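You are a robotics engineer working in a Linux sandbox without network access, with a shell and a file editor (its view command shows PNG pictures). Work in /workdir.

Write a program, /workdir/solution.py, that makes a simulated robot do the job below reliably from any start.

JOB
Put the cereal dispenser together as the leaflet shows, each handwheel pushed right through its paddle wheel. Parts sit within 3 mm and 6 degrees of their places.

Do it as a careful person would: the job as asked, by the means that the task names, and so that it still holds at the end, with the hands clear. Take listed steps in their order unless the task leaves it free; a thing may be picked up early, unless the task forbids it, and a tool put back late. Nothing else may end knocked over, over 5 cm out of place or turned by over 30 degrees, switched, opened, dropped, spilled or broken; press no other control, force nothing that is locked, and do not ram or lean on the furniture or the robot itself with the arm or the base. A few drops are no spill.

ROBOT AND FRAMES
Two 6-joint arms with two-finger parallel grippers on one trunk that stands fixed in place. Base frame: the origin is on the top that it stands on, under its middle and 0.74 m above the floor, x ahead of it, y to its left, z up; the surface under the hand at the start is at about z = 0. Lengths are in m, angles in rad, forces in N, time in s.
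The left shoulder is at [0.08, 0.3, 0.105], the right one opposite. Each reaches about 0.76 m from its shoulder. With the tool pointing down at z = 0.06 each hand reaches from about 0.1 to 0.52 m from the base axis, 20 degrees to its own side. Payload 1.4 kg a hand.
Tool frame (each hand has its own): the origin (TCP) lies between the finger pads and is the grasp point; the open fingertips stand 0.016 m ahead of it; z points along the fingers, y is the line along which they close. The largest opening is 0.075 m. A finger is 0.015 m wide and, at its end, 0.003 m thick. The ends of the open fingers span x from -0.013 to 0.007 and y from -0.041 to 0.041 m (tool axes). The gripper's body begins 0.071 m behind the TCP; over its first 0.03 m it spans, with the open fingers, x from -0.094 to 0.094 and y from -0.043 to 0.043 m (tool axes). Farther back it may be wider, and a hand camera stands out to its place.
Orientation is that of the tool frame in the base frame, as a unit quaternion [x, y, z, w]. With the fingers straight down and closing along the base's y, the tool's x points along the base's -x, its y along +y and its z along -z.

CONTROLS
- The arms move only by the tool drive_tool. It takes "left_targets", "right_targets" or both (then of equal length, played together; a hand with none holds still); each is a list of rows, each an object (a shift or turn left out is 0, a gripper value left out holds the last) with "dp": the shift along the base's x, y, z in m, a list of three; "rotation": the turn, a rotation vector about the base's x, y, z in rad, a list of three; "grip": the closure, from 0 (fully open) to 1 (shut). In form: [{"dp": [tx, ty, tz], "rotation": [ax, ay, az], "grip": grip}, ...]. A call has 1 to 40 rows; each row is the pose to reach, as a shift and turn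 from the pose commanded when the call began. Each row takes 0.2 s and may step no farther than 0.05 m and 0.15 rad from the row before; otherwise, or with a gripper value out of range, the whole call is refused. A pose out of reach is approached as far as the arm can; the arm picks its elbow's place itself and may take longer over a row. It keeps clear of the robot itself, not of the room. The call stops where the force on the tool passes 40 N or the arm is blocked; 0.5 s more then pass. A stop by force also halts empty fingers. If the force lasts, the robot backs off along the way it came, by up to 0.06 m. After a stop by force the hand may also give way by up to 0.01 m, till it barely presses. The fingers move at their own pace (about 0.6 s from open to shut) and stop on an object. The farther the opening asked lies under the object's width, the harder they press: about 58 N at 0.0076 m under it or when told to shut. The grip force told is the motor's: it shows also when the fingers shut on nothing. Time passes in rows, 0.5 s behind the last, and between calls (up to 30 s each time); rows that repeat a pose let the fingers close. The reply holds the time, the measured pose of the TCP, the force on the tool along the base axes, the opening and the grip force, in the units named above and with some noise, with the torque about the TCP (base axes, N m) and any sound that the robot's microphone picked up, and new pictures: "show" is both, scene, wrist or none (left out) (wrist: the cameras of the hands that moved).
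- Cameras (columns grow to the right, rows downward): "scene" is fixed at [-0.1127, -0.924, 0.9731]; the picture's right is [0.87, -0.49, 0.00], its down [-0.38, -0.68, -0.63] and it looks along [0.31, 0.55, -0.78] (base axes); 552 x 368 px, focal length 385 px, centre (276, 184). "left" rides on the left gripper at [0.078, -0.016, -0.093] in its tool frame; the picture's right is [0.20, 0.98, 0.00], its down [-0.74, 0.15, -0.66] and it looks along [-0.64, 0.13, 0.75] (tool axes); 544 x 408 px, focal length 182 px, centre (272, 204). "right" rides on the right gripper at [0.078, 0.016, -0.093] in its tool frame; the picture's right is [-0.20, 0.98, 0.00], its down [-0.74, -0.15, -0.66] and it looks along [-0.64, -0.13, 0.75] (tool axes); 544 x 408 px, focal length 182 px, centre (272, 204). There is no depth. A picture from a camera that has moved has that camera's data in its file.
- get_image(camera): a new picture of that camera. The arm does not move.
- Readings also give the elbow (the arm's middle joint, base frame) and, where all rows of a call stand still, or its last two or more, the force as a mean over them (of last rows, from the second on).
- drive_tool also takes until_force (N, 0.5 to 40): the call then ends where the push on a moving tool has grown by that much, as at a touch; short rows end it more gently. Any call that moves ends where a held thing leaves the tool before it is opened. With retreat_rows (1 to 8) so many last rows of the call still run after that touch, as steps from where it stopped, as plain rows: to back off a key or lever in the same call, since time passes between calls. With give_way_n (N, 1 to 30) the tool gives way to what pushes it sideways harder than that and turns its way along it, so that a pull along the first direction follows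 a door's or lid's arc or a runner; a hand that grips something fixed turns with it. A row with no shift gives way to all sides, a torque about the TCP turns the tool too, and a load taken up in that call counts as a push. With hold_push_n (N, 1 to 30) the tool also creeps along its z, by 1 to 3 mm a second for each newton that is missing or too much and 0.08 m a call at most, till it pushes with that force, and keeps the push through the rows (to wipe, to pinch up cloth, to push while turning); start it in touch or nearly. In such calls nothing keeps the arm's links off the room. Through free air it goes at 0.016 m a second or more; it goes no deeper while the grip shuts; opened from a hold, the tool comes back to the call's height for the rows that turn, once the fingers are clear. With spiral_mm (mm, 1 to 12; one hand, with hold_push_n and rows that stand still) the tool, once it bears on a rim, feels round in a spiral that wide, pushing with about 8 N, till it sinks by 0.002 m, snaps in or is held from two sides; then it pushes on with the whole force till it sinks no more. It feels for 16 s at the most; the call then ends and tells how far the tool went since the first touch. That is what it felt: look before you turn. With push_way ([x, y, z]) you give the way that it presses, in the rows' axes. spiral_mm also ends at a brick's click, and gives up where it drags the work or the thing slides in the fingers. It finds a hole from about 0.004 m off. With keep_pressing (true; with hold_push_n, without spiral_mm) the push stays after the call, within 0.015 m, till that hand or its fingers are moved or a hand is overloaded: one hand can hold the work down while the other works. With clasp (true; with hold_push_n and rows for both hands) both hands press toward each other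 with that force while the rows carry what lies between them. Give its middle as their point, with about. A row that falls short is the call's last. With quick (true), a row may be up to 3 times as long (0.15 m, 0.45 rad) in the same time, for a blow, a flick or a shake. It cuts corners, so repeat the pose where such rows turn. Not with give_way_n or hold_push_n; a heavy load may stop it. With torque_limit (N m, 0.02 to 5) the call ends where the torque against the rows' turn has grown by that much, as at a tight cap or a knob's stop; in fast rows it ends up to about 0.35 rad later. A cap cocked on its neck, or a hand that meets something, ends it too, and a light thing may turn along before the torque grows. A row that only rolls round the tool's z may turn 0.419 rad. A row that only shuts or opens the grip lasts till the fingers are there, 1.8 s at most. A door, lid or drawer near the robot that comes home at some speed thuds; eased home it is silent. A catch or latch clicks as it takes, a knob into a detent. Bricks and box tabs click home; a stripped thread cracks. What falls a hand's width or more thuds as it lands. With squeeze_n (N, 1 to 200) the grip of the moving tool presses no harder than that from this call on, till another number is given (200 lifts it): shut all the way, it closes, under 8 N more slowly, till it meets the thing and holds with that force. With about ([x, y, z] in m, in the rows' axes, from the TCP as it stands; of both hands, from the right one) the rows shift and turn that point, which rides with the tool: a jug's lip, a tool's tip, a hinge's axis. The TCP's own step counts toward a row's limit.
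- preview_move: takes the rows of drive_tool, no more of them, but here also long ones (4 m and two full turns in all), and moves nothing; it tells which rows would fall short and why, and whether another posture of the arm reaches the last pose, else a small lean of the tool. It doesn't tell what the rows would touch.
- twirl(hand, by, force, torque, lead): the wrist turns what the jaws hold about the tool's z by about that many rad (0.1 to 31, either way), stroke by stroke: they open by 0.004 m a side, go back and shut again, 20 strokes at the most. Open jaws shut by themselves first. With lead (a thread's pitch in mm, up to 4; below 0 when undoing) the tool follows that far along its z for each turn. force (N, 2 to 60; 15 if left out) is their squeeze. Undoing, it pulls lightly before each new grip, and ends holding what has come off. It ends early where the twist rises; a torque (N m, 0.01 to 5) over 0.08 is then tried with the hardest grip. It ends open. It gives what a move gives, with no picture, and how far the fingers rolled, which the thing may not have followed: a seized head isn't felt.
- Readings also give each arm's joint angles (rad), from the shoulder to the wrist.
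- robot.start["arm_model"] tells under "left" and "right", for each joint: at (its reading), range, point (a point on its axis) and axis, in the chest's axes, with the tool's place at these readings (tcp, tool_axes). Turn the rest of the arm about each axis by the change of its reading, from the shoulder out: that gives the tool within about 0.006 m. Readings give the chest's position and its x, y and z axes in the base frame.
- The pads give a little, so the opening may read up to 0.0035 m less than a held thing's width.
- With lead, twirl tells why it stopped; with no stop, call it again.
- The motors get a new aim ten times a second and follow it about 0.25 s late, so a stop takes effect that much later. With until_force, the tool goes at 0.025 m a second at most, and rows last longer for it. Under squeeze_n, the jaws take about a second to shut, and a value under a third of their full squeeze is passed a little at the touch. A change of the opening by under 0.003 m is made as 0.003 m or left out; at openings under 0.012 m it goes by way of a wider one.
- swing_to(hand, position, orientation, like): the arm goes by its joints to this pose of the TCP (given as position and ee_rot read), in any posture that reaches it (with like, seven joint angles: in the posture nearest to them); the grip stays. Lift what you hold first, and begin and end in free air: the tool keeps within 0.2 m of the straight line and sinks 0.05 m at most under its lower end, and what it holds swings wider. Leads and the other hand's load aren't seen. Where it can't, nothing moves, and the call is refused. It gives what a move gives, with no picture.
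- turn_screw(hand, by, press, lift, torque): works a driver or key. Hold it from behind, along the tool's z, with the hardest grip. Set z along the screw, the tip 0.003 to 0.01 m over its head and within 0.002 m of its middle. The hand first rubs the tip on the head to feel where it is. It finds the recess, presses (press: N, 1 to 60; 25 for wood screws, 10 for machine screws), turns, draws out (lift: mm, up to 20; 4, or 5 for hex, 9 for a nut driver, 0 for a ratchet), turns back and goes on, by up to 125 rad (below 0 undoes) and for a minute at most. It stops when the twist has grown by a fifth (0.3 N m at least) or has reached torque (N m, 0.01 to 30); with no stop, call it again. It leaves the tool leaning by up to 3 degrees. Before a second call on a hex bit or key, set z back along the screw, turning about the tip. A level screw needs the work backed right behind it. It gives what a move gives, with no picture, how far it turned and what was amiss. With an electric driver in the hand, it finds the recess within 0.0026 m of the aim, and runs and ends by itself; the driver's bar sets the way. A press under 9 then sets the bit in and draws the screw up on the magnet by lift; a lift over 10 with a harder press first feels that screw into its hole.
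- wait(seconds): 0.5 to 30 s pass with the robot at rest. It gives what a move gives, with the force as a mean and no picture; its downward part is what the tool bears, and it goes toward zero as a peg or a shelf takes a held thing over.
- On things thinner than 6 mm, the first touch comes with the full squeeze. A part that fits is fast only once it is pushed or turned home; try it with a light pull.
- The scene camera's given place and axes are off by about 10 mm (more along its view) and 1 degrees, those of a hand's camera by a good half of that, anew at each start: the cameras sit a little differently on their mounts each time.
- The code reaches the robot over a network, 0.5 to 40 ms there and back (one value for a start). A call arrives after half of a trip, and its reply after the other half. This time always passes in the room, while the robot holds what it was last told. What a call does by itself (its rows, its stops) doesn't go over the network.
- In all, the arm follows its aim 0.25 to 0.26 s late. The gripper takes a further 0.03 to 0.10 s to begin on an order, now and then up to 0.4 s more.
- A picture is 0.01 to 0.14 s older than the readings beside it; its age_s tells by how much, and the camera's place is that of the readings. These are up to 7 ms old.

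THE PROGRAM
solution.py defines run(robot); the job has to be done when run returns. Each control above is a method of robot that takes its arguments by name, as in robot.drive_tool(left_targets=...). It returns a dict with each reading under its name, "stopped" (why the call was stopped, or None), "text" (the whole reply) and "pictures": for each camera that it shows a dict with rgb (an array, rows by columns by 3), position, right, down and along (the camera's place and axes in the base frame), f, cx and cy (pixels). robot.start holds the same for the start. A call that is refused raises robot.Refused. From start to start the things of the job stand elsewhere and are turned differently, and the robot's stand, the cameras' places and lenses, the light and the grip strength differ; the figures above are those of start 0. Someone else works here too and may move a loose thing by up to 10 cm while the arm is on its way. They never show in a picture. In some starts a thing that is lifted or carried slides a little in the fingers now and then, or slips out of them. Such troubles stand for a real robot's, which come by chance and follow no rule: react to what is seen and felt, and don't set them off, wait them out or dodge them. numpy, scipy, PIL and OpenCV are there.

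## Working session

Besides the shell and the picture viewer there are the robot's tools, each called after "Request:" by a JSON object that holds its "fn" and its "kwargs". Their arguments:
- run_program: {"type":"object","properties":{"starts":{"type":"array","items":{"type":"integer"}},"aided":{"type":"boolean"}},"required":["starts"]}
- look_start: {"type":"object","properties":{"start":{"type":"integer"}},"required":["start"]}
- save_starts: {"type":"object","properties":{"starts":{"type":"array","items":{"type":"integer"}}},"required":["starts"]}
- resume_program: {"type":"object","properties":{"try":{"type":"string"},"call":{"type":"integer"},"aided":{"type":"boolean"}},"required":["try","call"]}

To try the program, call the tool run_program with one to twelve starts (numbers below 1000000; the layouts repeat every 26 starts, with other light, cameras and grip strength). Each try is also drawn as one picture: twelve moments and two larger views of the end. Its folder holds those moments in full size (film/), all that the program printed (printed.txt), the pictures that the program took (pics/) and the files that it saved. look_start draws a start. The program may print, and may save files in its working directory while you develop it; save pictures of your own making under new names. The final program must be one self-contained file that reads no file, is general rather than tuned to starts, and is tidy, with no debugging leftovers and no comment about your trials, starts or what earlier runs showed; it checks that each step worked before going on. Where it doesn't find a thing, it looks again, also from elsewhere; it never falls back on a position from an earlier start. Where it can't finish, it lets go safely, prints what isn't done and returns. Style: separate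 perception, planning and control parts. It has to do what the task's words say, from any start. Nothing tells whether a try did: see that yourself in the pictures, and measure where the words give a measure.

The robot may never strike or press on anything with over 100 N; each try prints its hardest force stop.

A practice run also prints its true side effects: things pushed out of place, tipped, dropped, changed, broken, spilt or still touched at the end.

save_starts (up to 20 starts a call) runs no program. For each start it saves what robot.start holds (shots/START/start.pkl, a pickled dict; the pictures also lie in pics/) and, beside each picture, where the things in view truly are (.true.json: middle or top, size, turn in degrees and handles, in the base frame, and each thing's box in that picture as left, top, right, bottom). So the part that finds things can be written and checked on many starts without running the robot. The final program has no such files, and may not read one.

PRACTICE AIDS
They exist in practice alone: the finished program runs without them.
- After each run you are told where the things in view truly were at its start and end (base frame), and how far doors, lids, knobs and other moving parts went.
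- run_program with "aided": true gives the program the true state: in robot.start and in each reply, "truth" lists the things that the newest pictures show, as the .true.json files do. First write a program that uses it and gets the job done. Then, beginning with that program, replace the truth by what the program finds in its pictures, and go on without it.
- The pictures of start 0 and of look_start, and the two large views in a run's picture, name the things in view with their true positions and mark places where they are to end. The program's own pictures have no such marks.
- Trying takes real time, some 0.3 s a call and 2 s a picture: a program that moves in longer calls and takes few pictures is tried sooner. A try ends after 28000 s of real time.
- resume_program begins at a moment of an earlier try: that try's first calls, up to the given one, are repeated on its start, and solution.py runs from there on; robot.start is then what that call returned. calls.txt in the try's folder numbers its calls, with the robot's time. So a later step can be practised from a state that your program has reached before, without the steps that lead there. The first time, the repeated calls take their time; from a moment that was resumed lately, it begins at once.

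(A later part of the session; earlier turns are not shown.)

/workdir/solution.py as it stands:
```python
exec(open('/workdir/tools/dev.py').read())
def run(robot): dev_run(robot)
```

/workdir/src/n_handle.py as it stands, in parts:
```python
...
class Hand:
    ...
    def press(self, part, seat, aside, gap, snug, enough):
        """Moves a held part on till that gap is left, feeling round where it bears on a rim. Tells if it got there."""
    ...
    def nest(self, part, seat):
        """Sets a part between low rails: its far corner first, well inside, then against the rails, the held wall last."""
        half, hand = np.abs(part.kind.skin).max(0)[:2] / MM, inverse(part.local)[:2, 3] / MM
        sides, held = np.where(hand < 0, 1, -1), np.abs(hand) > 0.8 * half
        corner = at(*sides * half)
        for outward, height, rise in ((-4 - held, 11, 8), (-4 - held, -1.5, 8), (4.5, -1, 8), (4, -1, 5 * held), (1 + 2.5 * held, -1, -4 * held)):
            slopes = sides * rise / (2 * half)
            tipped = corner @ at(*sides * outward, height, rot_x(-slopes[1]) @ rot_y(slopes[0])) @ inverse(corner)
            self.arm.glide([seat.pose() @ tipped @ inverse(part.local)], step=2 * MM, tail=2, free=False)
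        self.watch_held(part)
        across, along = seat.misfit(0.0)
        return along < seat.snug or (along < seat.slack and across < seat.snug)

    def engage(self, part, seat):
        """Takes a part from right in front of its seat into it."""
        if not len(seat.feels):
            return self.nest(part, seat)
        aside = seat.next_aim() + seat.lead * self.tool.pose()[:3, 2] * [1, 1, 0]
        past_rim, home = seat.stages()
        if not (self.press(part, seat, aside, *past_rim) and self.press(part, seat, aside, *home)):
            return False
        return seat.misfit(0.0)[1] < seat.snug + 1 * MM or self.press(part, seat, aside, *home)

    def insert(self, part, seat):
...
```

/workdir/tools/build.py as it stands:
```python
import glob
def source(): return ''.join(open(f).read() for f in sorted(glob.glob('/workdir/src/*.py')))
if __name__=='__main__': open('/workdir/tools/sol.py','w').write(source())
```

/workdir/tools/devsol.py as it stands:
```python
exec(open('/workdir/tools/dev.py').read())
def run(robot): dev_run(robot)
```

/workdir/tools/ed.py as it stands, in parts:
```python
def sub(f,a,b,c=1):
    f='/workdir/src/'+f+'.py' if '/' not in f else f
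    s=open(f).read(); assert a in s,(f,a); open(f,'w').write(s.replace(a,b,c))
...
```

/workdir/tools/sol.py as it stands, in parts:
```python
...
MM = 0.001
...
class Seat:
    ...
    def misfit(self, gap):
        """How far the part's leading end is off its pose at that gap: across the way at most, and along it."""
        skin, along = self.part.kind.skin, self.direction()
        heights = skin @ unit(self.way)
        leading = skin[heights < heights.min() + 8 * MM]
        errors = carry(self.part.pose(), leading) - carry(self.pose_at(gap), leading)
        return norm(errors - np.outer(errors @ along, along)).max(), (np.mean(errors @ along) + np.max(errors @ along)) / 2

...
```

```bash
cd /workdir; cat src/f_world.py src/g_sight.py
```

```text
# ======================================================================================
# Perception: what is believed about the arms, the cameras and the parts (a Kalman filter)
# ======================================================================================

class Belief:
    """The joint covariance of the errors of everything that is estimated."""

    def __init__(self):
        self.covariance, self.members = np.zeros((0, 0)), []

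    def enrol(self, member, deviations):
        start = len(self.covariance)
        self.covariance = np.pad(self.covariance, (0, len(deviations)))
        self.members.append(member)
        slots = slice(start, len(self.covariance))
        self.covariance[slots, slots] = np.diag(deviations ** 2)
        return slots

    def change(self, slots, mapping, added):
        self.covariance[slots] = mapping @ self.covariance[slots]
        self.covariance[:, slots] = self.covariance[:, slots] @ mapping.T
        self.covariance[slots, slots] += added

    def doubt(self, twists, floor):
        return twists @ self.covariance @ twists.T + np.diag(floor ** 2)

    def learn(self, twists, fit, floor):
        weights, pull = fit.likelihood()
        gain = self.covariance @ twists.T @ np.linalg.inv(np.eye(6) + weights @ self.doubt(twists, floor))
        self.covariance -= gain @ weights @ twists @ self.covariance
        self.covariance = (self.covariance + self.covariance.T) / 2
        change = gain @ pull
        for member in self.members:
            member.correct(change[member.slots])


class Node:
    """A pose that is estimated relative to its parent, or to the robot's base if it has none."""

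    def __init__(self, belief, parent, local, deviations):
        self.belief, self.parent, self.local = belief, parent, local
        self.slots = belief.enrol(self, deviations)

    def pose(self):
        return self.local if self.parent is None else self.parent.pose() @ self.local

    def twists(self):
        """The twist of this pose, in its own axes, for each of the belief's errors."""
        if self.parent is None:
            out = np.zeros((6, len(self.belief.covariance)))
        else:
            out = adjoint(inverse(self.local)) @ self.parent.twists()
        out[:, self.slots] += np.eye(6)
        return out

    def correct(self, change):
        self.local = nudged(self.local, change)

    def looseness(self, deviations):
        """The covariance of a doubt given in the parent's axes; what a tool holds turns about the fingers."""
        back = inverse(self.local)
        root = adjoint(back if isinstance(self.parent, Tool) else turned(back[:3, :3])) * deviations
        return root @ root.T

    def loosen(self, deviations, kept=1.0):
        self.belief.change(self.slots, kept * np.eye(6), self.looseness(deviations))

    def put(self, parent, local, deviations):
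        self.parent, self.local = parent, local
        self.loosen(deviations, kept=0.0)


class Tool:
    """Where a tool truly is: its joints read wrong by a fixed part and by one that changes with posture."""

    FIXED = np.array([1.5, 1.5, 1.5, 1.8, 1.8, 2.5]) * DEG
    CHANGING = np.array([0.2, 0.3, 0.3, 0.35, 0.35, 0.35]) * DEG

    def __init__(self, belief, hand, q, opening):
        self.belief, self.hand, self.q, self.opening = belief, hand, q, opening
        self.errors = np.zeros(12)
        self.slots = belief.enrol(self, np.r_[self.FIXED, self.CHANGING])

    def misreading(self):
        return self.errors[:6] + self.errors[6:]

    def joints(self):
        return self.q + self.misreading()

    def pose(self):
        return tool_pose(self.hand, self.joints())

    def spare(self, q):
        """The joints' room in a true posture; their stops go by the readings."""
        return joint_room(q - self.misreading())

    def twists(self):
        out = np.zeros((6, len(self.belief.covariance)))
        out[:, self.slots] = np.tile(jacobian(self.hand, self.joints(), self.pose()), 2)
        return out

    def correct(self, change):
        self.errors += change

    def moved(self, q, opening):
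        kept = np.exp(-min(0.02, 4 * norm(q - self.q)) - norm(q - self.q) / 1.2)
        self.errors[6:] *= kept
        changing = slice(self.slots.start + 6, self.slots.stop)
        self.belief.change(changing, kept * np.eye(6), np.diag(self.CHANGING ** 2 * (1 - kept ** 2)))
        self.q, self.opening = q, opening


class Part(Node):
    """A part of the dispenser. Its parent is the tool that holds it or the part that it sits on."""

    def __init__(self, belief, name, kind):
        super().__init__(belief, None, at(), np.zeros(6))
        self.name, self.kind, self.known = name, kind, False
        self.misses = self.sightings = self.credit = self.holes_seen = self.times_moved = 0
        self.grasp, self.home, self.fallen = None, None, False

    def held(self):
        return isinstance(self.parent, Tool)

    def seated(self):
        return isinstance(self.parent, Part)

    def middle(self):
        return carry(self.pose(), self.kind.middle)

    def lay(self, pose, shift, turn):
        """Believes the part to lie on the table, within that many millimetres and degrees."""
        self.put(None, pose, spread((shift, shift, 0.3), (0.3, 0.3, turn)))
        self.known, self.misses = True, 0

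    def sit(self, support, home, play):
        """Believes the part to sit in its place on another one, which may have shifted a little as it went in."""
        self.put(support, home, play)
        self.home = home
        support.loosen(spread((1, 1, 0), (0, 0, 0.3)))

    def unseat(self):
        """Believes the part to hang loosely where it is."""
        self.put(None, self.pose(), spread(2, 2))

    def lose(self):
        """Believes the part to have fallen from where it was."""
        self.put(None, self.pose(), spread(50, 30))
        self.known, self.fallen = False, True

    def relabel(self, pose, wanted):
        """Takes that one of its alike orientations which brings the pose nearest to the wanted one."""
        self.turn_axes(self.kind.symmetries[np.argmin(angle_between(pose @ self.kind.symmetries, wanted))])

    def turn_axes(self, turn):
        self.local = self.local @ turn
        self.belief.change(self.slots, adjoint(inverse(turn)), 0.0)

    def overlaps(self, other):
        points = carry(inverse(other.pose()) @ self.pose(), self.kind.skin)
        low, high = other.kind.skin.min(0) + 4 * MM, other.kind.skin.max(0) - 4 * MM
        return np.mean(np.all((points > low - [0, 0, 0.01]) & (points < high), 1)) > 0.12


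def joints_read(reply, hand):
    """The posture as the motors read it; the tool's pose tells it more steadily than the joints' angles."""
    return joints_for(hand, frame(reply[hand + "_position"], Rotation.from_quat(reply[hand + "_ee_rot"]).as_matrix()))


SPARE_HOPPERS = 2


class World:
    """Everything that is believed. At first it has room for more hoppers than there are, as they are easily mistaken."""

    def __init__(self, start):
        self.belief = Belief()
        self.tools = {hand: Tool(self.belief, hand, joints_read(start, hand), start[hand + "_finger_gap"]) for hand in SIDES}
        self.cameras = {"scene": Node(self.belief, None, View(start["pictures"]["scene"]).told_pose, spread((9, 9, 15), 1.0))}
        for hand, tool in self.tools.items():
            mount = inverse(tool.pose()) @ View(start["pictures"][hand]).told_pose
            self.cameras[hand] = Node(self.belief, tool, mount, spread((4.5, 4.5, 7), 0.55))
        chute, paddle, hopper = chute_kind(), paddle_kind(), hopper_kind()
        kinds = [("stand", stand_kind()), ("tray", tray_kind()), ("bridge", bridge_kind())]
        for colour in ("orange", "green"):
            kinds += [("chute", chute), ("paddle wheel", paddle), ("hopper", hopper),
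                      (colour + " handwheel", handwheel_kind(colour)), (colour + " lid", lid_kind(colour))]
        self.parts = [Part(self.belief, name, kind) for name, kind in kinds + SPARE_HOPPERS * [("hopper", hopper)]]
        self.rests, self.setbacks, self.bare_spots, self.caution = [], [], [], 1.0

    def note(self, reply):
        for hand, tool in self.tools.items():
            tool.moved(joints_read(reply, hand), reply[hand + "_finger_gap"])

    def named(self, name):
        return [part for part in self.parts if part.name == name]

    def known(self):
        return [part for part in self.parts if part.known]

    def held(self):
        return [part for part in self.parts if part.held()]

    def bears(self, part):
        return any(other.parent is part for other in self.parts)

    def has_room(self, part):
        """Whether a part on the table would be clear of the other parts where it is believed to lie."""
        others = [other for other in self.known() if other is not part and not other.held() and not other.misses]
        return not any(part.overlaps(other) or other.overlaps(part) for other in others)

    def forget(self, part):
        """Notes that a hand's camera has not found a part where it was believed to lie."""
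        part.known = False
        self.bare_spots.append((part.kind, part.pose()))

    def drop_doubles(self):
        """Where two alike parts are believed to lie in one place, one of them has yet to be found."""
        for pair in combinations([part for part in self.known() if part.parent is None], 2):
            if pair[0].kind is pair[1].kind and norm(pair[0].middle() - pair[1].middle()) < 0.6 * pair[0].kind.radius:
                min(pair, key=lambda part: part.credit).known = False

    def best_hoppers(self):
        return sorted(self.named("hopper"), key=lambda part: -part.credit * part.known)[:2]

    def drop_spares(self):
        self.parts = [part for part in self.parts if part.name != "hopper" or part in self.best_hoppers()]

    def missing(self):
        """The parts whose places are not known for sure."""
        parts = [part for part in self.parts if part.name != "hopper"] + self.best_hoppers()
        return [part for part in parts if not part.known or part.misses and part.parent is None or part.sightings < 1 + part.kind.shape.clear]

    def layout(self):
        return {part: part.pose() for part in self.known() if not part.held()}


# ======================================================================================
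# Perception: following and finding the parts in a picture
# ======================================================================================

TABLE_LOW, TABLE_HIGH = np.array([-0.06, -0.92]), np.array([0.6, 0.41])
LEAFLET_X, LEAFLET_Y = 0.47, -0.25
FIT_FLOOR, FINGER_FLOOR = spread(0.2, 0.12), spread(0.5, 1.0)
STRAYS = {"held": [spread((3, 0.4, 3), (0.7, 5, 0.7)), spread((7, 1, 7), (2.5, 14, 2.5))],
          "lying": [spread((3, 3, 0.3), (0.3, 0.3, 3)), spread((10, 10, 0.3), (0.3, 0.3, 10))],
          "seated": [spread(2, 3), spread(6, 8)]}
ENOUGH_SUPPORT = {"haze": 0.3, "steel": 0.33}


def open_table(spots):
    """Whether places on the table are clear of the robot's trunk and of where the leaflet stands."""
    behind = (spots[..., 0] > LEAFLET_X) & (spots[..., 1] > LEAFLET_Y)
    return np.all((spots > TABLE_LOW) & (spots < TABLE_HIGH), -1) & (norm(spots) > 0.07) & ~behind


def convincing(fit, strictness=1.0):
    enough = ENOUGH_SUPPORT.get(fit.shape.colour, 0.33) * strictness
    return fit.size >= 14 and fit.support >= enough and not fit.unproven.any()


class Sight:
    """One picture, from the scene camera or a hand's."""

    def __init__(self, world, name, picture):
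        self.world, self.name, self.view, self.camera = world, name, View(picture), world.cameras[name]
        self.tool = world.tools.get(name)
        self.fits = {}

    def seen(self, pose):
        return inverse(self.camera.pose()) @ pose

    def calibrate_mount(self):
        """Learns from the fingers' outline how the camera sits on its gripper; it is least sure along its view."""
        believed, fingers = self.camera.local, finger_shape(self.name, self.tool.opening)
        held = [Screen(part.kind.shape, self.seen(part.pose())) for part in self.world.known() if part.parent is self.tool]
        deviation = np.sqrt(np.diag(self.world.belief.covariance)[self.camera.slots][2])
        tries = []
        for depth in (0, -1.8, 1.8) if deviation > 3 * MM else (0,):
            self.camera.local = believed @ frame(depth * deviation * UP)
            twists = self.tool.twists() - adjoint(self.camera.local) @ self.camera.twists()
            doubt = self.world.belief.doubt(twists, FINGER_FLOOR)
            tries.append((Fit(self.view, fingers, inverse(self.camera.local), doubt, held), self.camera.local, twists))
        fit, local, twists = max(tries, key=lambda entry: entry[0].evidence)
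        self.camera.local = local if convincing(fit, 1.3) else believed
        if convincing(fit, 1.3):
            self.world.belief.learn(twists, fit, FINGER_FLOOR)
        return fit

    def mask_robot(self, cell=4):
        view, balls = self.view, []
        for hand, tool in self.world.tools.items():
            centres, radii = arm_balls(hand, tool.joints(), tool.opening)
            balls += list(np.c_[centres, radii + 9 * MM][-len(LINK_RADII) if hand == self.name else 0:])
            balls += [np.r_[arm_chain(hand, tool.joints())[0][1], 0.075], np.r_[arm_root(hand) - 0.06 * UP, 0.055]]
        centres, radii = carry(self.seen(at()), np.array(balls)[:, :3]), np.array(balls)[:, 3]
        rays = unit(view.rays(np.mgrid[0:view.size[0]:cell, 0:view.size[1]:cell].T + cell / 2)).astype(np.float32)
        along = rays @ centres.T.astype(np.float32)
        touched = (along > 0) & (along ** 2 > norm(centres) ** 2 - radii ** 2) & (norm(centres) > 1.05 * radii)
        depths = np.where(touched, along * rays[..., 2:], 9.0).min(-1).astype(np.float32)
        depths = cv2.resize(depths, view.size, interpolation=cv2.INTER_NEAREST)
        if self.tool:
            gripper = np.zeros(depths.shape, np.uint8)
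            view.paint(gripper, carry(inverse(self.camera.local), finger_shape(self.name, self.tool.opening).triangles), 1)
            depths[cv2.dilate(gripper, np.ones((3, 3), np.uint8)) > 0] = 0
        view.cover_with(depths)

    def in_view(self, part):
        """Roughly how many pixels across the part looks, or 0 if it is out of the picture."""
        middle = carry(self.seen(part.pose()), part.kind.middle)
        slack = np.arcsin(min(part.kind.radius / norm(middle), 1))
        inside = np.all(np.arctan2(np.abs(middle[:2]), middle[2]) < np.arctan(self.view.size / 2 / self.view.f) + slack)
        return 2 * self.view.f * slack * inside

    def screens(self, part):
        mine = carry(self.seen(part.pose()), part.kind.middle)
        found = []
        for other in self.world.known():
            pose = self.seen(other.pose())
            middle = carry(pose, other.kind.middle)
            gap = norm(unit(middle) - unit(mine)) - other.kind.radius / norm(middle) - part.kind.radius / norm(mine)
            if other is not part and gap < 0.1 and not (part.kind.shape.clear and other.kind is part.kind and other.parent is None):
                found.append(Screen(other.kind.shape, pose))
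        return found

    def errors(self, part):
        """The twist of a part against the camera for each of the belief's errors."""
        return part.twists() - adjoint(inverse(self.seen(part.pose()))) @ self.camera.twists()

    def fit(self, part, stray=np.zeros(6), aligned=False):
        doubt = self.world.belief.doubt(self.errors(part), FIT_FLOOR) + part.looseness(stray)
        fit = Fit(self.view, part.kind.shape, self.seen(part.pose()), doubt, self.screens(part), aligned)
        fit.unproven &= not part.seated()
        return fit

    def learn(self, part, fit):
        self.world.belief.learn(self.errors(part), fit, FIT_FLOOR)
        self.fits[part] = fit
        part.credit += fit.evidence
        if self.tool:
            part.misses, part.sightings = 0, part.sightings + 1
        if part.name == "chute" and not part.seated():
            self.check_holes(part)

    def check_holes(self, chute):
        """A chute looks alike from all four sides but for the holes in two walls, which break their even shading."""
        pose = self.seen(chute.pose())
        screens = [Screen(chute.kind.shape, pose)] + self.screens(chute)
        x, z = np.mgrid[-14:15:2, -10:11:2].reshape(2, -1)
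        core, smooth = np.hypot(x, z) < 5, np.c_[x ** 0, x, z, x * x, x * z, z * z]
        for k, turn in enumerate(turns(rot_z, 4)):
            for face, rough, weight in ((29.1, 0.06, 1.0), (25.8, 0.13, 0.4)):
                spots = carry(pose @ turn, np.c_[x, np.full(len(x), face), HOLE_Z + z] * MM)
                shown, pixels = self.view.shows(spots), self.view.pixels(spots)
                for screen in screens:
                    shown[shown] = ~screen.hides(spots[shown])
                sharpness = np.linalg.svd(np.linalg.lstsq(smooth[:, :3], pixels, rcond=None)[0][1:])[1][1]
                if shown[core].all() and shown.mean() > 0.7 and sharpness > 0.22:
                    shades = self.view.sample(self.view.logs, pixels)
                    uneven = norm(shades - smooth @ np.linalg.lstsq(smooth[shown], shades[shown], rcond=None)[0])[core]
                    vote = 2 * ramp(np.log(np.sqrt(np.mean(uneven ** 2)) / rough + 1e-6), -0.6, 0.6) - 1
                    chute.holes_seen += (-1) ** k * vote * weight * min(sharpness / 0.6, 1)
        if chute.holes_seen < 0:
            chute.turn_axes(ACROSS)
            chute.holes_seen *= -1

    def strays(self, part, fit):
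        """Ways in which a part may have moved: its pose against its parent, the doubt of that, and how unlikely it is."""
        here, (near, far) = part.local, STRAYS["held" if part.held() else "seated" if part.parent else "lying"]
        found = [(here, near, 1), (here, far, 2)] + [(part.home, 0.4 * near, 0)] * part.seated()
        if part.held():
            down = unit(-part.parent.pose()[2, :3] * [1, 0, 1])
            found += [(shifted(here, down * slide * MM), 0.4 * near, 1) for slide in (4, 8)]
        if part.held() and not convincing(fit):
            found += [(turned(rot_y(angle * DEG)) @ here, far, 3) for angle in (-50, -25, 25, 50)]
        if fit.support > 0.2 and (part.held() or not part.kind.shape.clear):
            slides = [here @ frame(axis * slide * MM) for axis in np.eye(3)[fit.unproven] for slide in range(-96, 97, 12)]
            fixed = 1 if part.held() else 2
            found += [(pose, near, 2) for pose in slides if abs(pose[fixed, 3] - here[fixed, 3]) < 0.3 * apart(pose, here)]
        return found

    def track_stray(self, part, fit):
        """Takes the part to have moved if that suits the picture clearly better, along the unproven axes if there are any."""
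        merit = (lambda tried: tried.proofs[fit.unproven].min()) if fit.unproven.any() else lambda tried: tried.evidence
        here = part.local
        best, least = (here, np.zeros(6)), max(merit(fit), 0)
        for part.local, stray, unlikely in self.strays(part, fit):
            if part.parent is None and apart(part.local, here) > 0.02 and not self.world.has_room(part):
                continue
            moved = self.fit(part, stray)
            same_size = min(fit.size / max(moved.size, 1), 1) if convincing(fit, 1.15) else 1
            weighed = (same_size * merit(moved) - 1 - 2 * unlikely) / (1 + 0.12 * unlikely)
            if convincing(moved, 1.15) and moved.size > (80 if part.kind.shape.clear else 30) and weighed > least:
                best, least = (part.local, stray), weighed
        part.local = best[0]
        part.loosen(best[1])
        return self.fit(part) if best[1].any() else fit

    def follow(self, part, watched):
        """Corrects the belief by where the part shows. A watched one, or a loose one that fits badly, may have moved."""
        fit = self.fit(part)
        plain, poor = fit.size > 40 and fit.contour.share_seen > 0.45, not convincing(fit, 1.15)
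        if part.seated():
            doubted = watched and not self.world.bears(part) and (poor or not part.kind.shape.clear)
        else:
            doubted = watched or plain and poor
        if doubted:
            fit = self.track_stray(part, fit)
        if convincing(fit, 0.88 if part.seated() and part.kind.shape.clear and fit.size > 150 else 1.0):
            self.learn(part, fit)
        elif plain:
            part.misses += 1
            part.credit -= 0.2 * fit.size
        return fit

    def unexplained(self, colour, part):
        """The pixels of this colour that belong to neither the robot nor another known part."""
        taken = (self.view.cover < 0.25).astype(np.uint8)
        for other in self.world.known():
            if other is not part and other in self.fits and (other.kind is part.kind or not other.kind.shape.clear):
                self.view.paint(taken, carry(self.seen(other.pose()), other.kind.shape.triangles), 1)
        taken = cv2.dilate(taken, np.ones((5, 5), np.uint8))
        return (self.view.colours[colour] > 0.5) & (taken == 0) & (self.view.cover > 8)

    def on_table(self, pixels, height):
        pose = self.camera.pose()
        rays = self.view.rays(pixels) @ pose[:3, :3].T
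        return pose[:3, 3] + rays * ((height - pose[2, 3]) / np.minimum(rays[..., 2:], -1e-3))

    def seeds(self, part, colour, height):
        """Places at that height over the table where a patch of the colour shows."""
        mask = self.unexplained(colour, part)
        spots = self.on_table(np.c_[columns, rows], height)[:, :2]
        mask[rows, columns] = open_table(spots)
        scale = lambda spot: self.view.f / carry(self.seen(at()), spot)[..., 2].clip(0.05)
        if colour == "haze":
            grid = np.mgrid[0.08:0.57:0.045, -0.8:0.35:0.045, height:1:9].reshape(3, -1).T
            grid = grid[self.view.shows(carry(self.seen(at()), grid)) & (scale(grid) > 270) & open_table(grid[:, :2])]
            pixels = self.view.pixels(carry(self.seen(at()), grid))
            if not len(grid):
                return []
            filled = self.view.sample(cv2.blur(mask.astype(np.float32), (21, 21)), pixels)
            return [grid[k] for k in np.argsort(-filled)[:24] if filled[k] > 0.25]
        _, _, stats, centres = cv2.connectedComponentsWithStats(mask.astype(np.uint8))
        spots = self.on_table(centres[1:], height)
        areas = stats[1:, cv2.CC_STAT_AREA] / scale(spots) ** 2
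        fitting = (areas > 1e-4) & (areas < 6 * part.kind.radius ** 2) & (stats[1:, cv2.CC_STAT_AREA] > 15)
        return [spots[k] for k in np.argsort(-areas) if fitting[k]][:6]

    def guesses(self, part, lies):
        """Poses in which the part might lie by the patches of its colour, the likeliest first."""
        kind, ranked = part.kind, []
        step = np.clip(0.012 / kind.radius, 6 * DEG, 20 * DEG)
        for lie in lies:
            for colour, mark in kind.marks:
                mark = carry(lie, mark)
                for seed in self.seeds(part, colour, mark[2]):
                    distance = carry(self.seen(at()), seed)[2]
                    shifts = shift_grid(np.clip(self.view.f * min(0.5 * kind.radius, 0.03) / distance, 5, 40), 9)
                    best = (0.0, None)
                    for yaw in kind.headings(lie, step):
                        pose = frame(seed - rot_z(yaw) @ mark, rot_z(yaw)) @ lie
                        contour = Contour(self.view, kind.shape, self.seen(pose), [], 50)
                        if contour.share_seen > 0.3 and len(contour.points) > 10:
                            scores = contour.likeness(shifts) / np.sqrt(contour.length.sum())
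                            if scores.max() > best[0]:
                                pixel = self.view.pixels(carry(self.seen(at()), seed)) + shifts[scores.argmax()]
                                best = (scores.max(), shifted(pose, self.on_table(pixel, mark[2]) - seed))
                    if best[1] is not None:
                        ranked.append(best)
        return [pose for _, pose in sorted(ranked, key=lambda guess: -guess[0])]

    def find(self, part, lies):
        """Looks all over the picture for a part that is not where it was believed to be."""
        best, before = None, (part.parent, part.local, part.known, part.misses, self.world.belief.covariance.copy())
        for guess in self.guesses(part, lies)[:2 + len(lies)]:
            part.lay(guess, 8, 6)
            mistaken = not self.tool and any(kind is part.kind and apart(pose, guess) < 0.04 for kind, pose in self.world.bare_spots)
            if not mistaken and self.world.has_room(part):
                fit = self.fit(part, aligned=True)
                likely = convincing(fit, 1.2) and fit.contour.share_seen > 0.3
                if likely and open_table((self.camera.pose() @ fit.pose)[:2, 3]) and (best is None or fit.evidence > best[0].evidence):
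                    best = (fit, guess)
        part.parent, part.local, part.known, part.misses, self.world.belief.covariance = before
        if best:
            part.lay(best[1], 100, 30)
            part.sightings = part.credit = part.holes_seen = 0
            self.learn(part, best[0])
        return best is not None


class Eyes:
    """Takes pictures and keeps the belief about the parts up to date."""

    def __init__(self, robot, world):
        self.robot, self.world, self.views = robot, world, {}

    def would_show(self, hand, tool, parts):
        """How much of each of these parts' edges a hand's camera would see from a tool pose."""
        mount = self.world.cameras[hand].local
        poses = {part: inverse(mount) @ (part.local if part.parent is self.world.tools[hand] else inverse(tool) @ part.pose())
                 for part in self.world.known() if part.parent or part in parts}
        screens = {part: Screen(part.kind.shape, pose) for part, pose in poses.items()}
        return np.array([Contour(self.views[hand], part.kind.shape, poses[part],
                                 [screens[other] for other in screens if other is not part], 40).length.sum() for part in parts])

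    def look(self, camera, watched=()):
        return self.study(camera, self.robot.get_image(camera=camera)["pictures"][camera], watched)

    def study(self, camera, picture, watched=()):
        sight = Sight(self.world, camera, picture)
        if sight.tool:
            sight.calibrate_mount()
        sight.mask_robot()
        self.views[camera] = sight.view
        faint = lambda part: part.kind.shape.colour in ENOUGH_SUPPORT
        for part in sorted(self.world.known(), key=lambda part: (part in watched, faint(part), -sight.in_view(part))):
            if sight.in_view(part) > 15 and (sight.tool or not part.kind.shape.clear):
                sight.follow(part, part in watched)
        absent = set()
        for part in sorted(self.world.parts, key=lambda part: (faint(part), not part.known)):
            if any(other.parent is part for other in sight.fits):
                part.misses = 0
            astray = part.known and part.misses and part.parent is None and part not in sight.fits
            if (astray or not part.known) and (sight.tool or not part.kind.shape.clear):
                if part.kind in absent or not sight.find(part, part.kind.lies if part.fallen else part.kind.lies[:1]):
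                    absent.add(part.kind)
                    if part.known and part.misses > 1 and sight.tool:
                        self.world.forget(part)
        self.world.drop_doubles()
        return sight
```

```bash
cd /workdir; python3 - <<'E'
exec(open('tools/ed.py').read())
sub('src/n_handle.py', '''        return seat.misfit(0.0)[1] < seat.snug + 1 * MM or self.press(part, seat, aside, *home)
''','''        across, along = seat.misfit(0.0)
        return (along < seat.snug + 1 * MM and across < 4.5 * MM) or self.press(part, seat, aside, *home)
''')
E
python3 tools/build.py; cp tools/devsol.py solution.py; cat tools/ed.py; cat tools/dev.py
```

```text
def sub(f,a,b,c=1):
    f='/workdir/src/'+f+'.py' if '/' not in f else f
    s=open(f).read(); assert a in s,(f,a); open(f,'w').write(s.replace(a,b,c))
def cut(f,a,b,new):
    """replace from the start of a up to (not including) b"""
    f='/workdir/src/'+f+'.py'; s=open(f).read(); i=s.index(a); j=s.index(b,i+1) if b else len(s); open(f,'w').write(s[:i]+new+s[j:])
"""Dev harness: exec'd by solution.py. Logs calls, pictures and checkpoints."""
import os
os.environ['OMP_NUM_THREADS']='1'; os.environ['OPENBLAS_NUM_THREADS']='1'
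import sys,pickle,time,json,io,types,copy
sys.path.insert(0,'/workdir/tools')
exec(open('/workdir/tools/dbg.py').read())
import sol
class Rec:
    def __init__(s,robot,n=0): s.r=robot; s.n=n; s.start=robot.start; s.Refused=robot.Refused; s.truth={}; s.T=None; s.t=0; s.last=None
    def __getattr__(s,k):
        if k.startswith('__'): raise AttributeError(k)
        f=getattr(s.r,k)
        def g(**kw):
            r=f(**kw); s.n+=1; s.t=r.get('t',s.t); s.last=r
            if r.get('truth') and r.get('pictures'): s.T=r['truth']
            if k=='drive_tool':
                with open('moves.pkl','ab') as o: pickle.dump((s.n,kw,{a:b for a,b in r.items() if a not in('pictures','truth')}),o)
                if r['stopped'] or 'short' in r['text'] or 'sound' in r['text'].lower(): log('  TEXT',r['stopped'],' | '.join([l for l in r['text'].split('\n') if not l.startswith(('left_','right_','chest','t:','truth','left joints','right joints'))][:3]))
            return r
        return g
REC=None
World.caution=1.0; Part.sightings=Part.credit=Part.holes_seen=Part.times_moved=0; Part.fallen=False; Part.home=property(lambda s:s.__dict__.get('home',s.local),lambda s,v:s.__dict__.__setitem__('home',v)); Part.grasp=None; Grasp.margins=1.0
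def log(*a):
    with open('log.txt','a') as o: print('%3d %5.0f'%(REC.n,REC.t),*a,file=o)
class P(pickle.Pickler):
    def persistent_id(s,o):
        if isinstance(o,Rec): return 'robot'
        if isinstance(o,Kind): return 'kind:'+KN[id(o)]
KN={}
KINDS={}
def kinds():
    if not KINDS:
        KINDS.update({'stand':stand_kind(),'tray':tray_kind(),'bridge':bridge_kind(),'chute':chute_kind(),'paddle wheel':paddle_kind(),'hopper':hopper_kind()})
        for c in('orange','green'): KINDS[c+' handwheel']=handwheel_kind(c); KINDS[c+' lid']=lid_kind(c)
    return KINDS
class U(pickle.Unpickler):
    def persistent_load(s,p): return REC if p=='robot' else kinds()[p[5:]]
def dumps(o,world):
    KN.update({id(p.kind):p.name for p in world.parts}); b=io.BytesIO(); P(b).dump(o); return b.getvalue()
def loads(b):
    o=U(io.BytesIO(b)).load()
    if isinstance(o,tuple): o[0].__dict__.setdefault('bare_spots',[])
    if isinstance(o,Job):
        o.world.setbacks=[x if isinstance(x,tuple) else (x,1.8) for x in o.world.__dict__.get('setbacks',[])]
        if hasattr(o,'arms'):
            o.hands={}
            for n,a in o.__dict__.pop('arms').items():
                h=o.hands[n]=Hand.__new__(Hand); h.__dict__.update(world=o.world,eyes=o.eyes,name=n,arm=a,tool=a.tool,gripped=None); a.__dict__.setdefault('vigour',np.ones(6))
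        o.__dict__.setdefault('shaken',[]); o.__dict__.setdefault('impasses',0)
        if o.planner:
            o.world.__dict__.setdefault('bare_spots',[])
            for a,b in zip(o.planner.seats,leaflet_seats(o.world)): a.__dict__.update({k:v for k,v in b.__dict__.items() if k not in("part","support") and not(k=='sound' and hasattr(a,k))})
    return o
def checkpoint(job,tag=''):
    for h in job.hands.values(): h.arm.reply={k:v for k,v in h.arm.reply.items() if k!='pictures'}
    v=job.eyes.views; job.eyes.views={}
    open('cp_%d.pkl'%REC.n,'wb').write(dumps(job,job.world)); log('CHECKPOINT',tag); job.eyes.views=v
def short(p): return ''.join(w[:2] for w in p.name.split())
def true_of(p,W):
    T=getattr(REC,'T',None)
    if not T: return None
    REC.truth.update({t['name']:t for t in T if 'stand' in t['name']}); st=REC.truth.get('dispenser stand'); c=[t for t in T if TN.get(t['name'])==p.name]
    if not c or not st: return None
    S=frame((*st['centre'][:2],0),rot_z(st['yaw']*DEG)); m=carry(inverse(W.named('stand')[0].pose()),p.middle())
    t=min(c,key=lambda t:norm(carry(inverse(S),np.array(t['centre']))-m))
    return carry(inverse(S),np.array(t['centre'])),t,st,m
def truth(p,W):
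    r=true_of(p,W)
    if r is None: return ''
    x,t,st,m=r
    return 'T %s yaw %d tilt %d z %s bel %s st %s'%((x/MM).round(1),t['yaw']-st['yaw'],t['tilt'],t['foot_top_z'],((m-x)/MM).round(0),st['centre'][:2])
def wrap(cls,name,after=None,before=None):
    f=getattr(cls,name)
    def g(self,*a,**k):
        if before: before(self,*a,**k)
        r=f(self,*a,**k)
        if after: after(self,r,*a,**k)
        return r
    setattr(cls,name,g)
class Enough(Exception): pass
sol.print=lambda *a,**k: None if str(a[0]).startswith('Trying') else print(*a,**k)
def hook(steps):
    study=Eyes.study
    def study2(self,camera,picture,watched=()):
        T=getattr(REC,'T',None) if REC.n else REC.start.get('truth')
        with open('look_%d_%s.pkl'%(REC.n,camera),'wb') as o: o.write(dumps((self.world,camera,{**picture,'rgb':cv2.imencode('.png',picture['rgb'])[1]},list(watched),T),self.world))
        t=time.time(); tried={}; fol=Sight.follow; known=set(self.world.known())
        def fol2(s,part,w):
            f=fol(s,part,w); tried[part]=f; return f
        Sight.follow=fol2
        try: s=study(self,camera,picture,watched)
        finally: Sight.follow=fol
        out=''
        for p in self.world.parts:
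            f=s.fits.get(p) or tried.get(p)
            if f is not None and (p in watched or f is not tried.get(p) or (p not in s.fits and p.misses)):
                out+=' %s%s %.2f/%d'%('!' if p not in s.fits else '+' if f is not tried.get(p) else '',short(p),f.support,f.size)
            if self.robot is not None and self.world.rests and (p in known)!=p.known: log('FOUND' if p.known else 'LOST',p.name,camera,(p.middle()/MM).round(),truth(p,self.world))
        log(' look',camera,out)
        return s
    Eyes.study=study2
    def gl(self,r,targets,*a,**k):
        e=offset(targets[-1],self.tool.pose()); R=targets[-1][:3,:3]
        log('  glide err',(R@e[:3]/MM).round(1),(R@e[3:]/DEG).round(1),'F',self.reply[self.hand+'_contact_force'])
    wrap(Arm,'glide',gl); wrap(Arm,'haul',gl)
    wrap(Arm,'grip',lambda self,r,o:log('  grip %.0f -> %.1f'%(o/MM,self.tool.opening/MM)))
    wrap(Seat,'misfit',lambda self,r,gap:log('   misfit@%.0f %.1f %.1f'%(gap/MM,r[0]/MM,r[1]/MM),(offset(self.pose_at(gap),self.part.pose())/spread(1,1)).round(1)))
    wrap(Arm,'sweep',lambda self,r,p:log('  circle',len(p),'F',self.reply[self.hand+'_contact_force']))
    wrap(Job,'verify',None,lambda self,seat,shown:log('  verify',short(seat.part),shown,'%.2f'%seat.fault()))
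    def done(self,r,m):
        p=m.part; log('  DONE',p.name,(offset(m.seat.local,p.local)/spread(1,1)).round(1) if m.seat and p.parent else '',truth(p,self.world))
    def mv(self,m):
        REC.move=m; log('MOVE',m.part.name,m.take.hand,'%.1f'%m.cost,'seat' if m.seat else m.put.place.pose[:2,3],joints_for(m.take.hand,m.take.tool)/DEG//1,joints_for(m.put.hand,m.put.tool)/DEG//1,'plan %.0fs'%(time.process_time()-REC.t0))
    wrap(Job,'carry_out',done,mv)
    def st(self):
        checkpoint(self); REC.t0=time.process_time(); REC.steps=getattr(REC,'steps',0)+1 if 'steps' in REC.__dict__ else 1
        if REC.steps>steps: raise Enough()
    wrap(Job,'step',None,st)
    wrap(Hand,'push_again',lambda self,r,seat,hold:log('  PUSHED',seat.part.name),lambda self,seat,hold:log('PUSH',seat.part.name,self.name,joints_for(self.name,hold)/DEG//1))
    def rec(self):
        m=REC.__dict__.get('move'); log('TROUBLE',sys.exc_info()[1],truth(m.part,self.world) if m else '')
    wrap(Job,'recover',None,rec)
def dev_run(robot,resume=None,steps=99):
    global REC
    hook(steps); REC=Rec(robot,resume[1] if resume else 0)
    if resume:
        job=loads(open(min(glob.glob('/workdir/runs/%s*/cp_%d.pkl'%resume),key=len),'rb').read()); Job.survey=lambda s:None
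        job.eyes.views={h:View(pickle.load(open('/workdir/shots/0/start.pkl','rb'))['pictures'][h]) for h in SIDES}
    else: job=Job(REC)
    try:
        try: job.assemble(); log('FINISHED')
        except (DeadEnd,Trouble,robot.Refused) as r: log('STOPPING',r)
        job.finish(); job.eyes.look('scene')
        for s in job.planner.seats if job.planner else ():
            r=true_of(s.part,job.world)
            if r is not None:
                want=carry(s.pose(at()),s.part.kind.middle); log('END',short(s.part),((r[0]-want)/MM).round(1),'yaw',(r[1]['yaw']-r[2]['yaw']+45)%90-45,'tilt',r[1]['tilt'],'bel %.2f'%(s.fault() if s.taken() else 9))
    except Enough: pass
```

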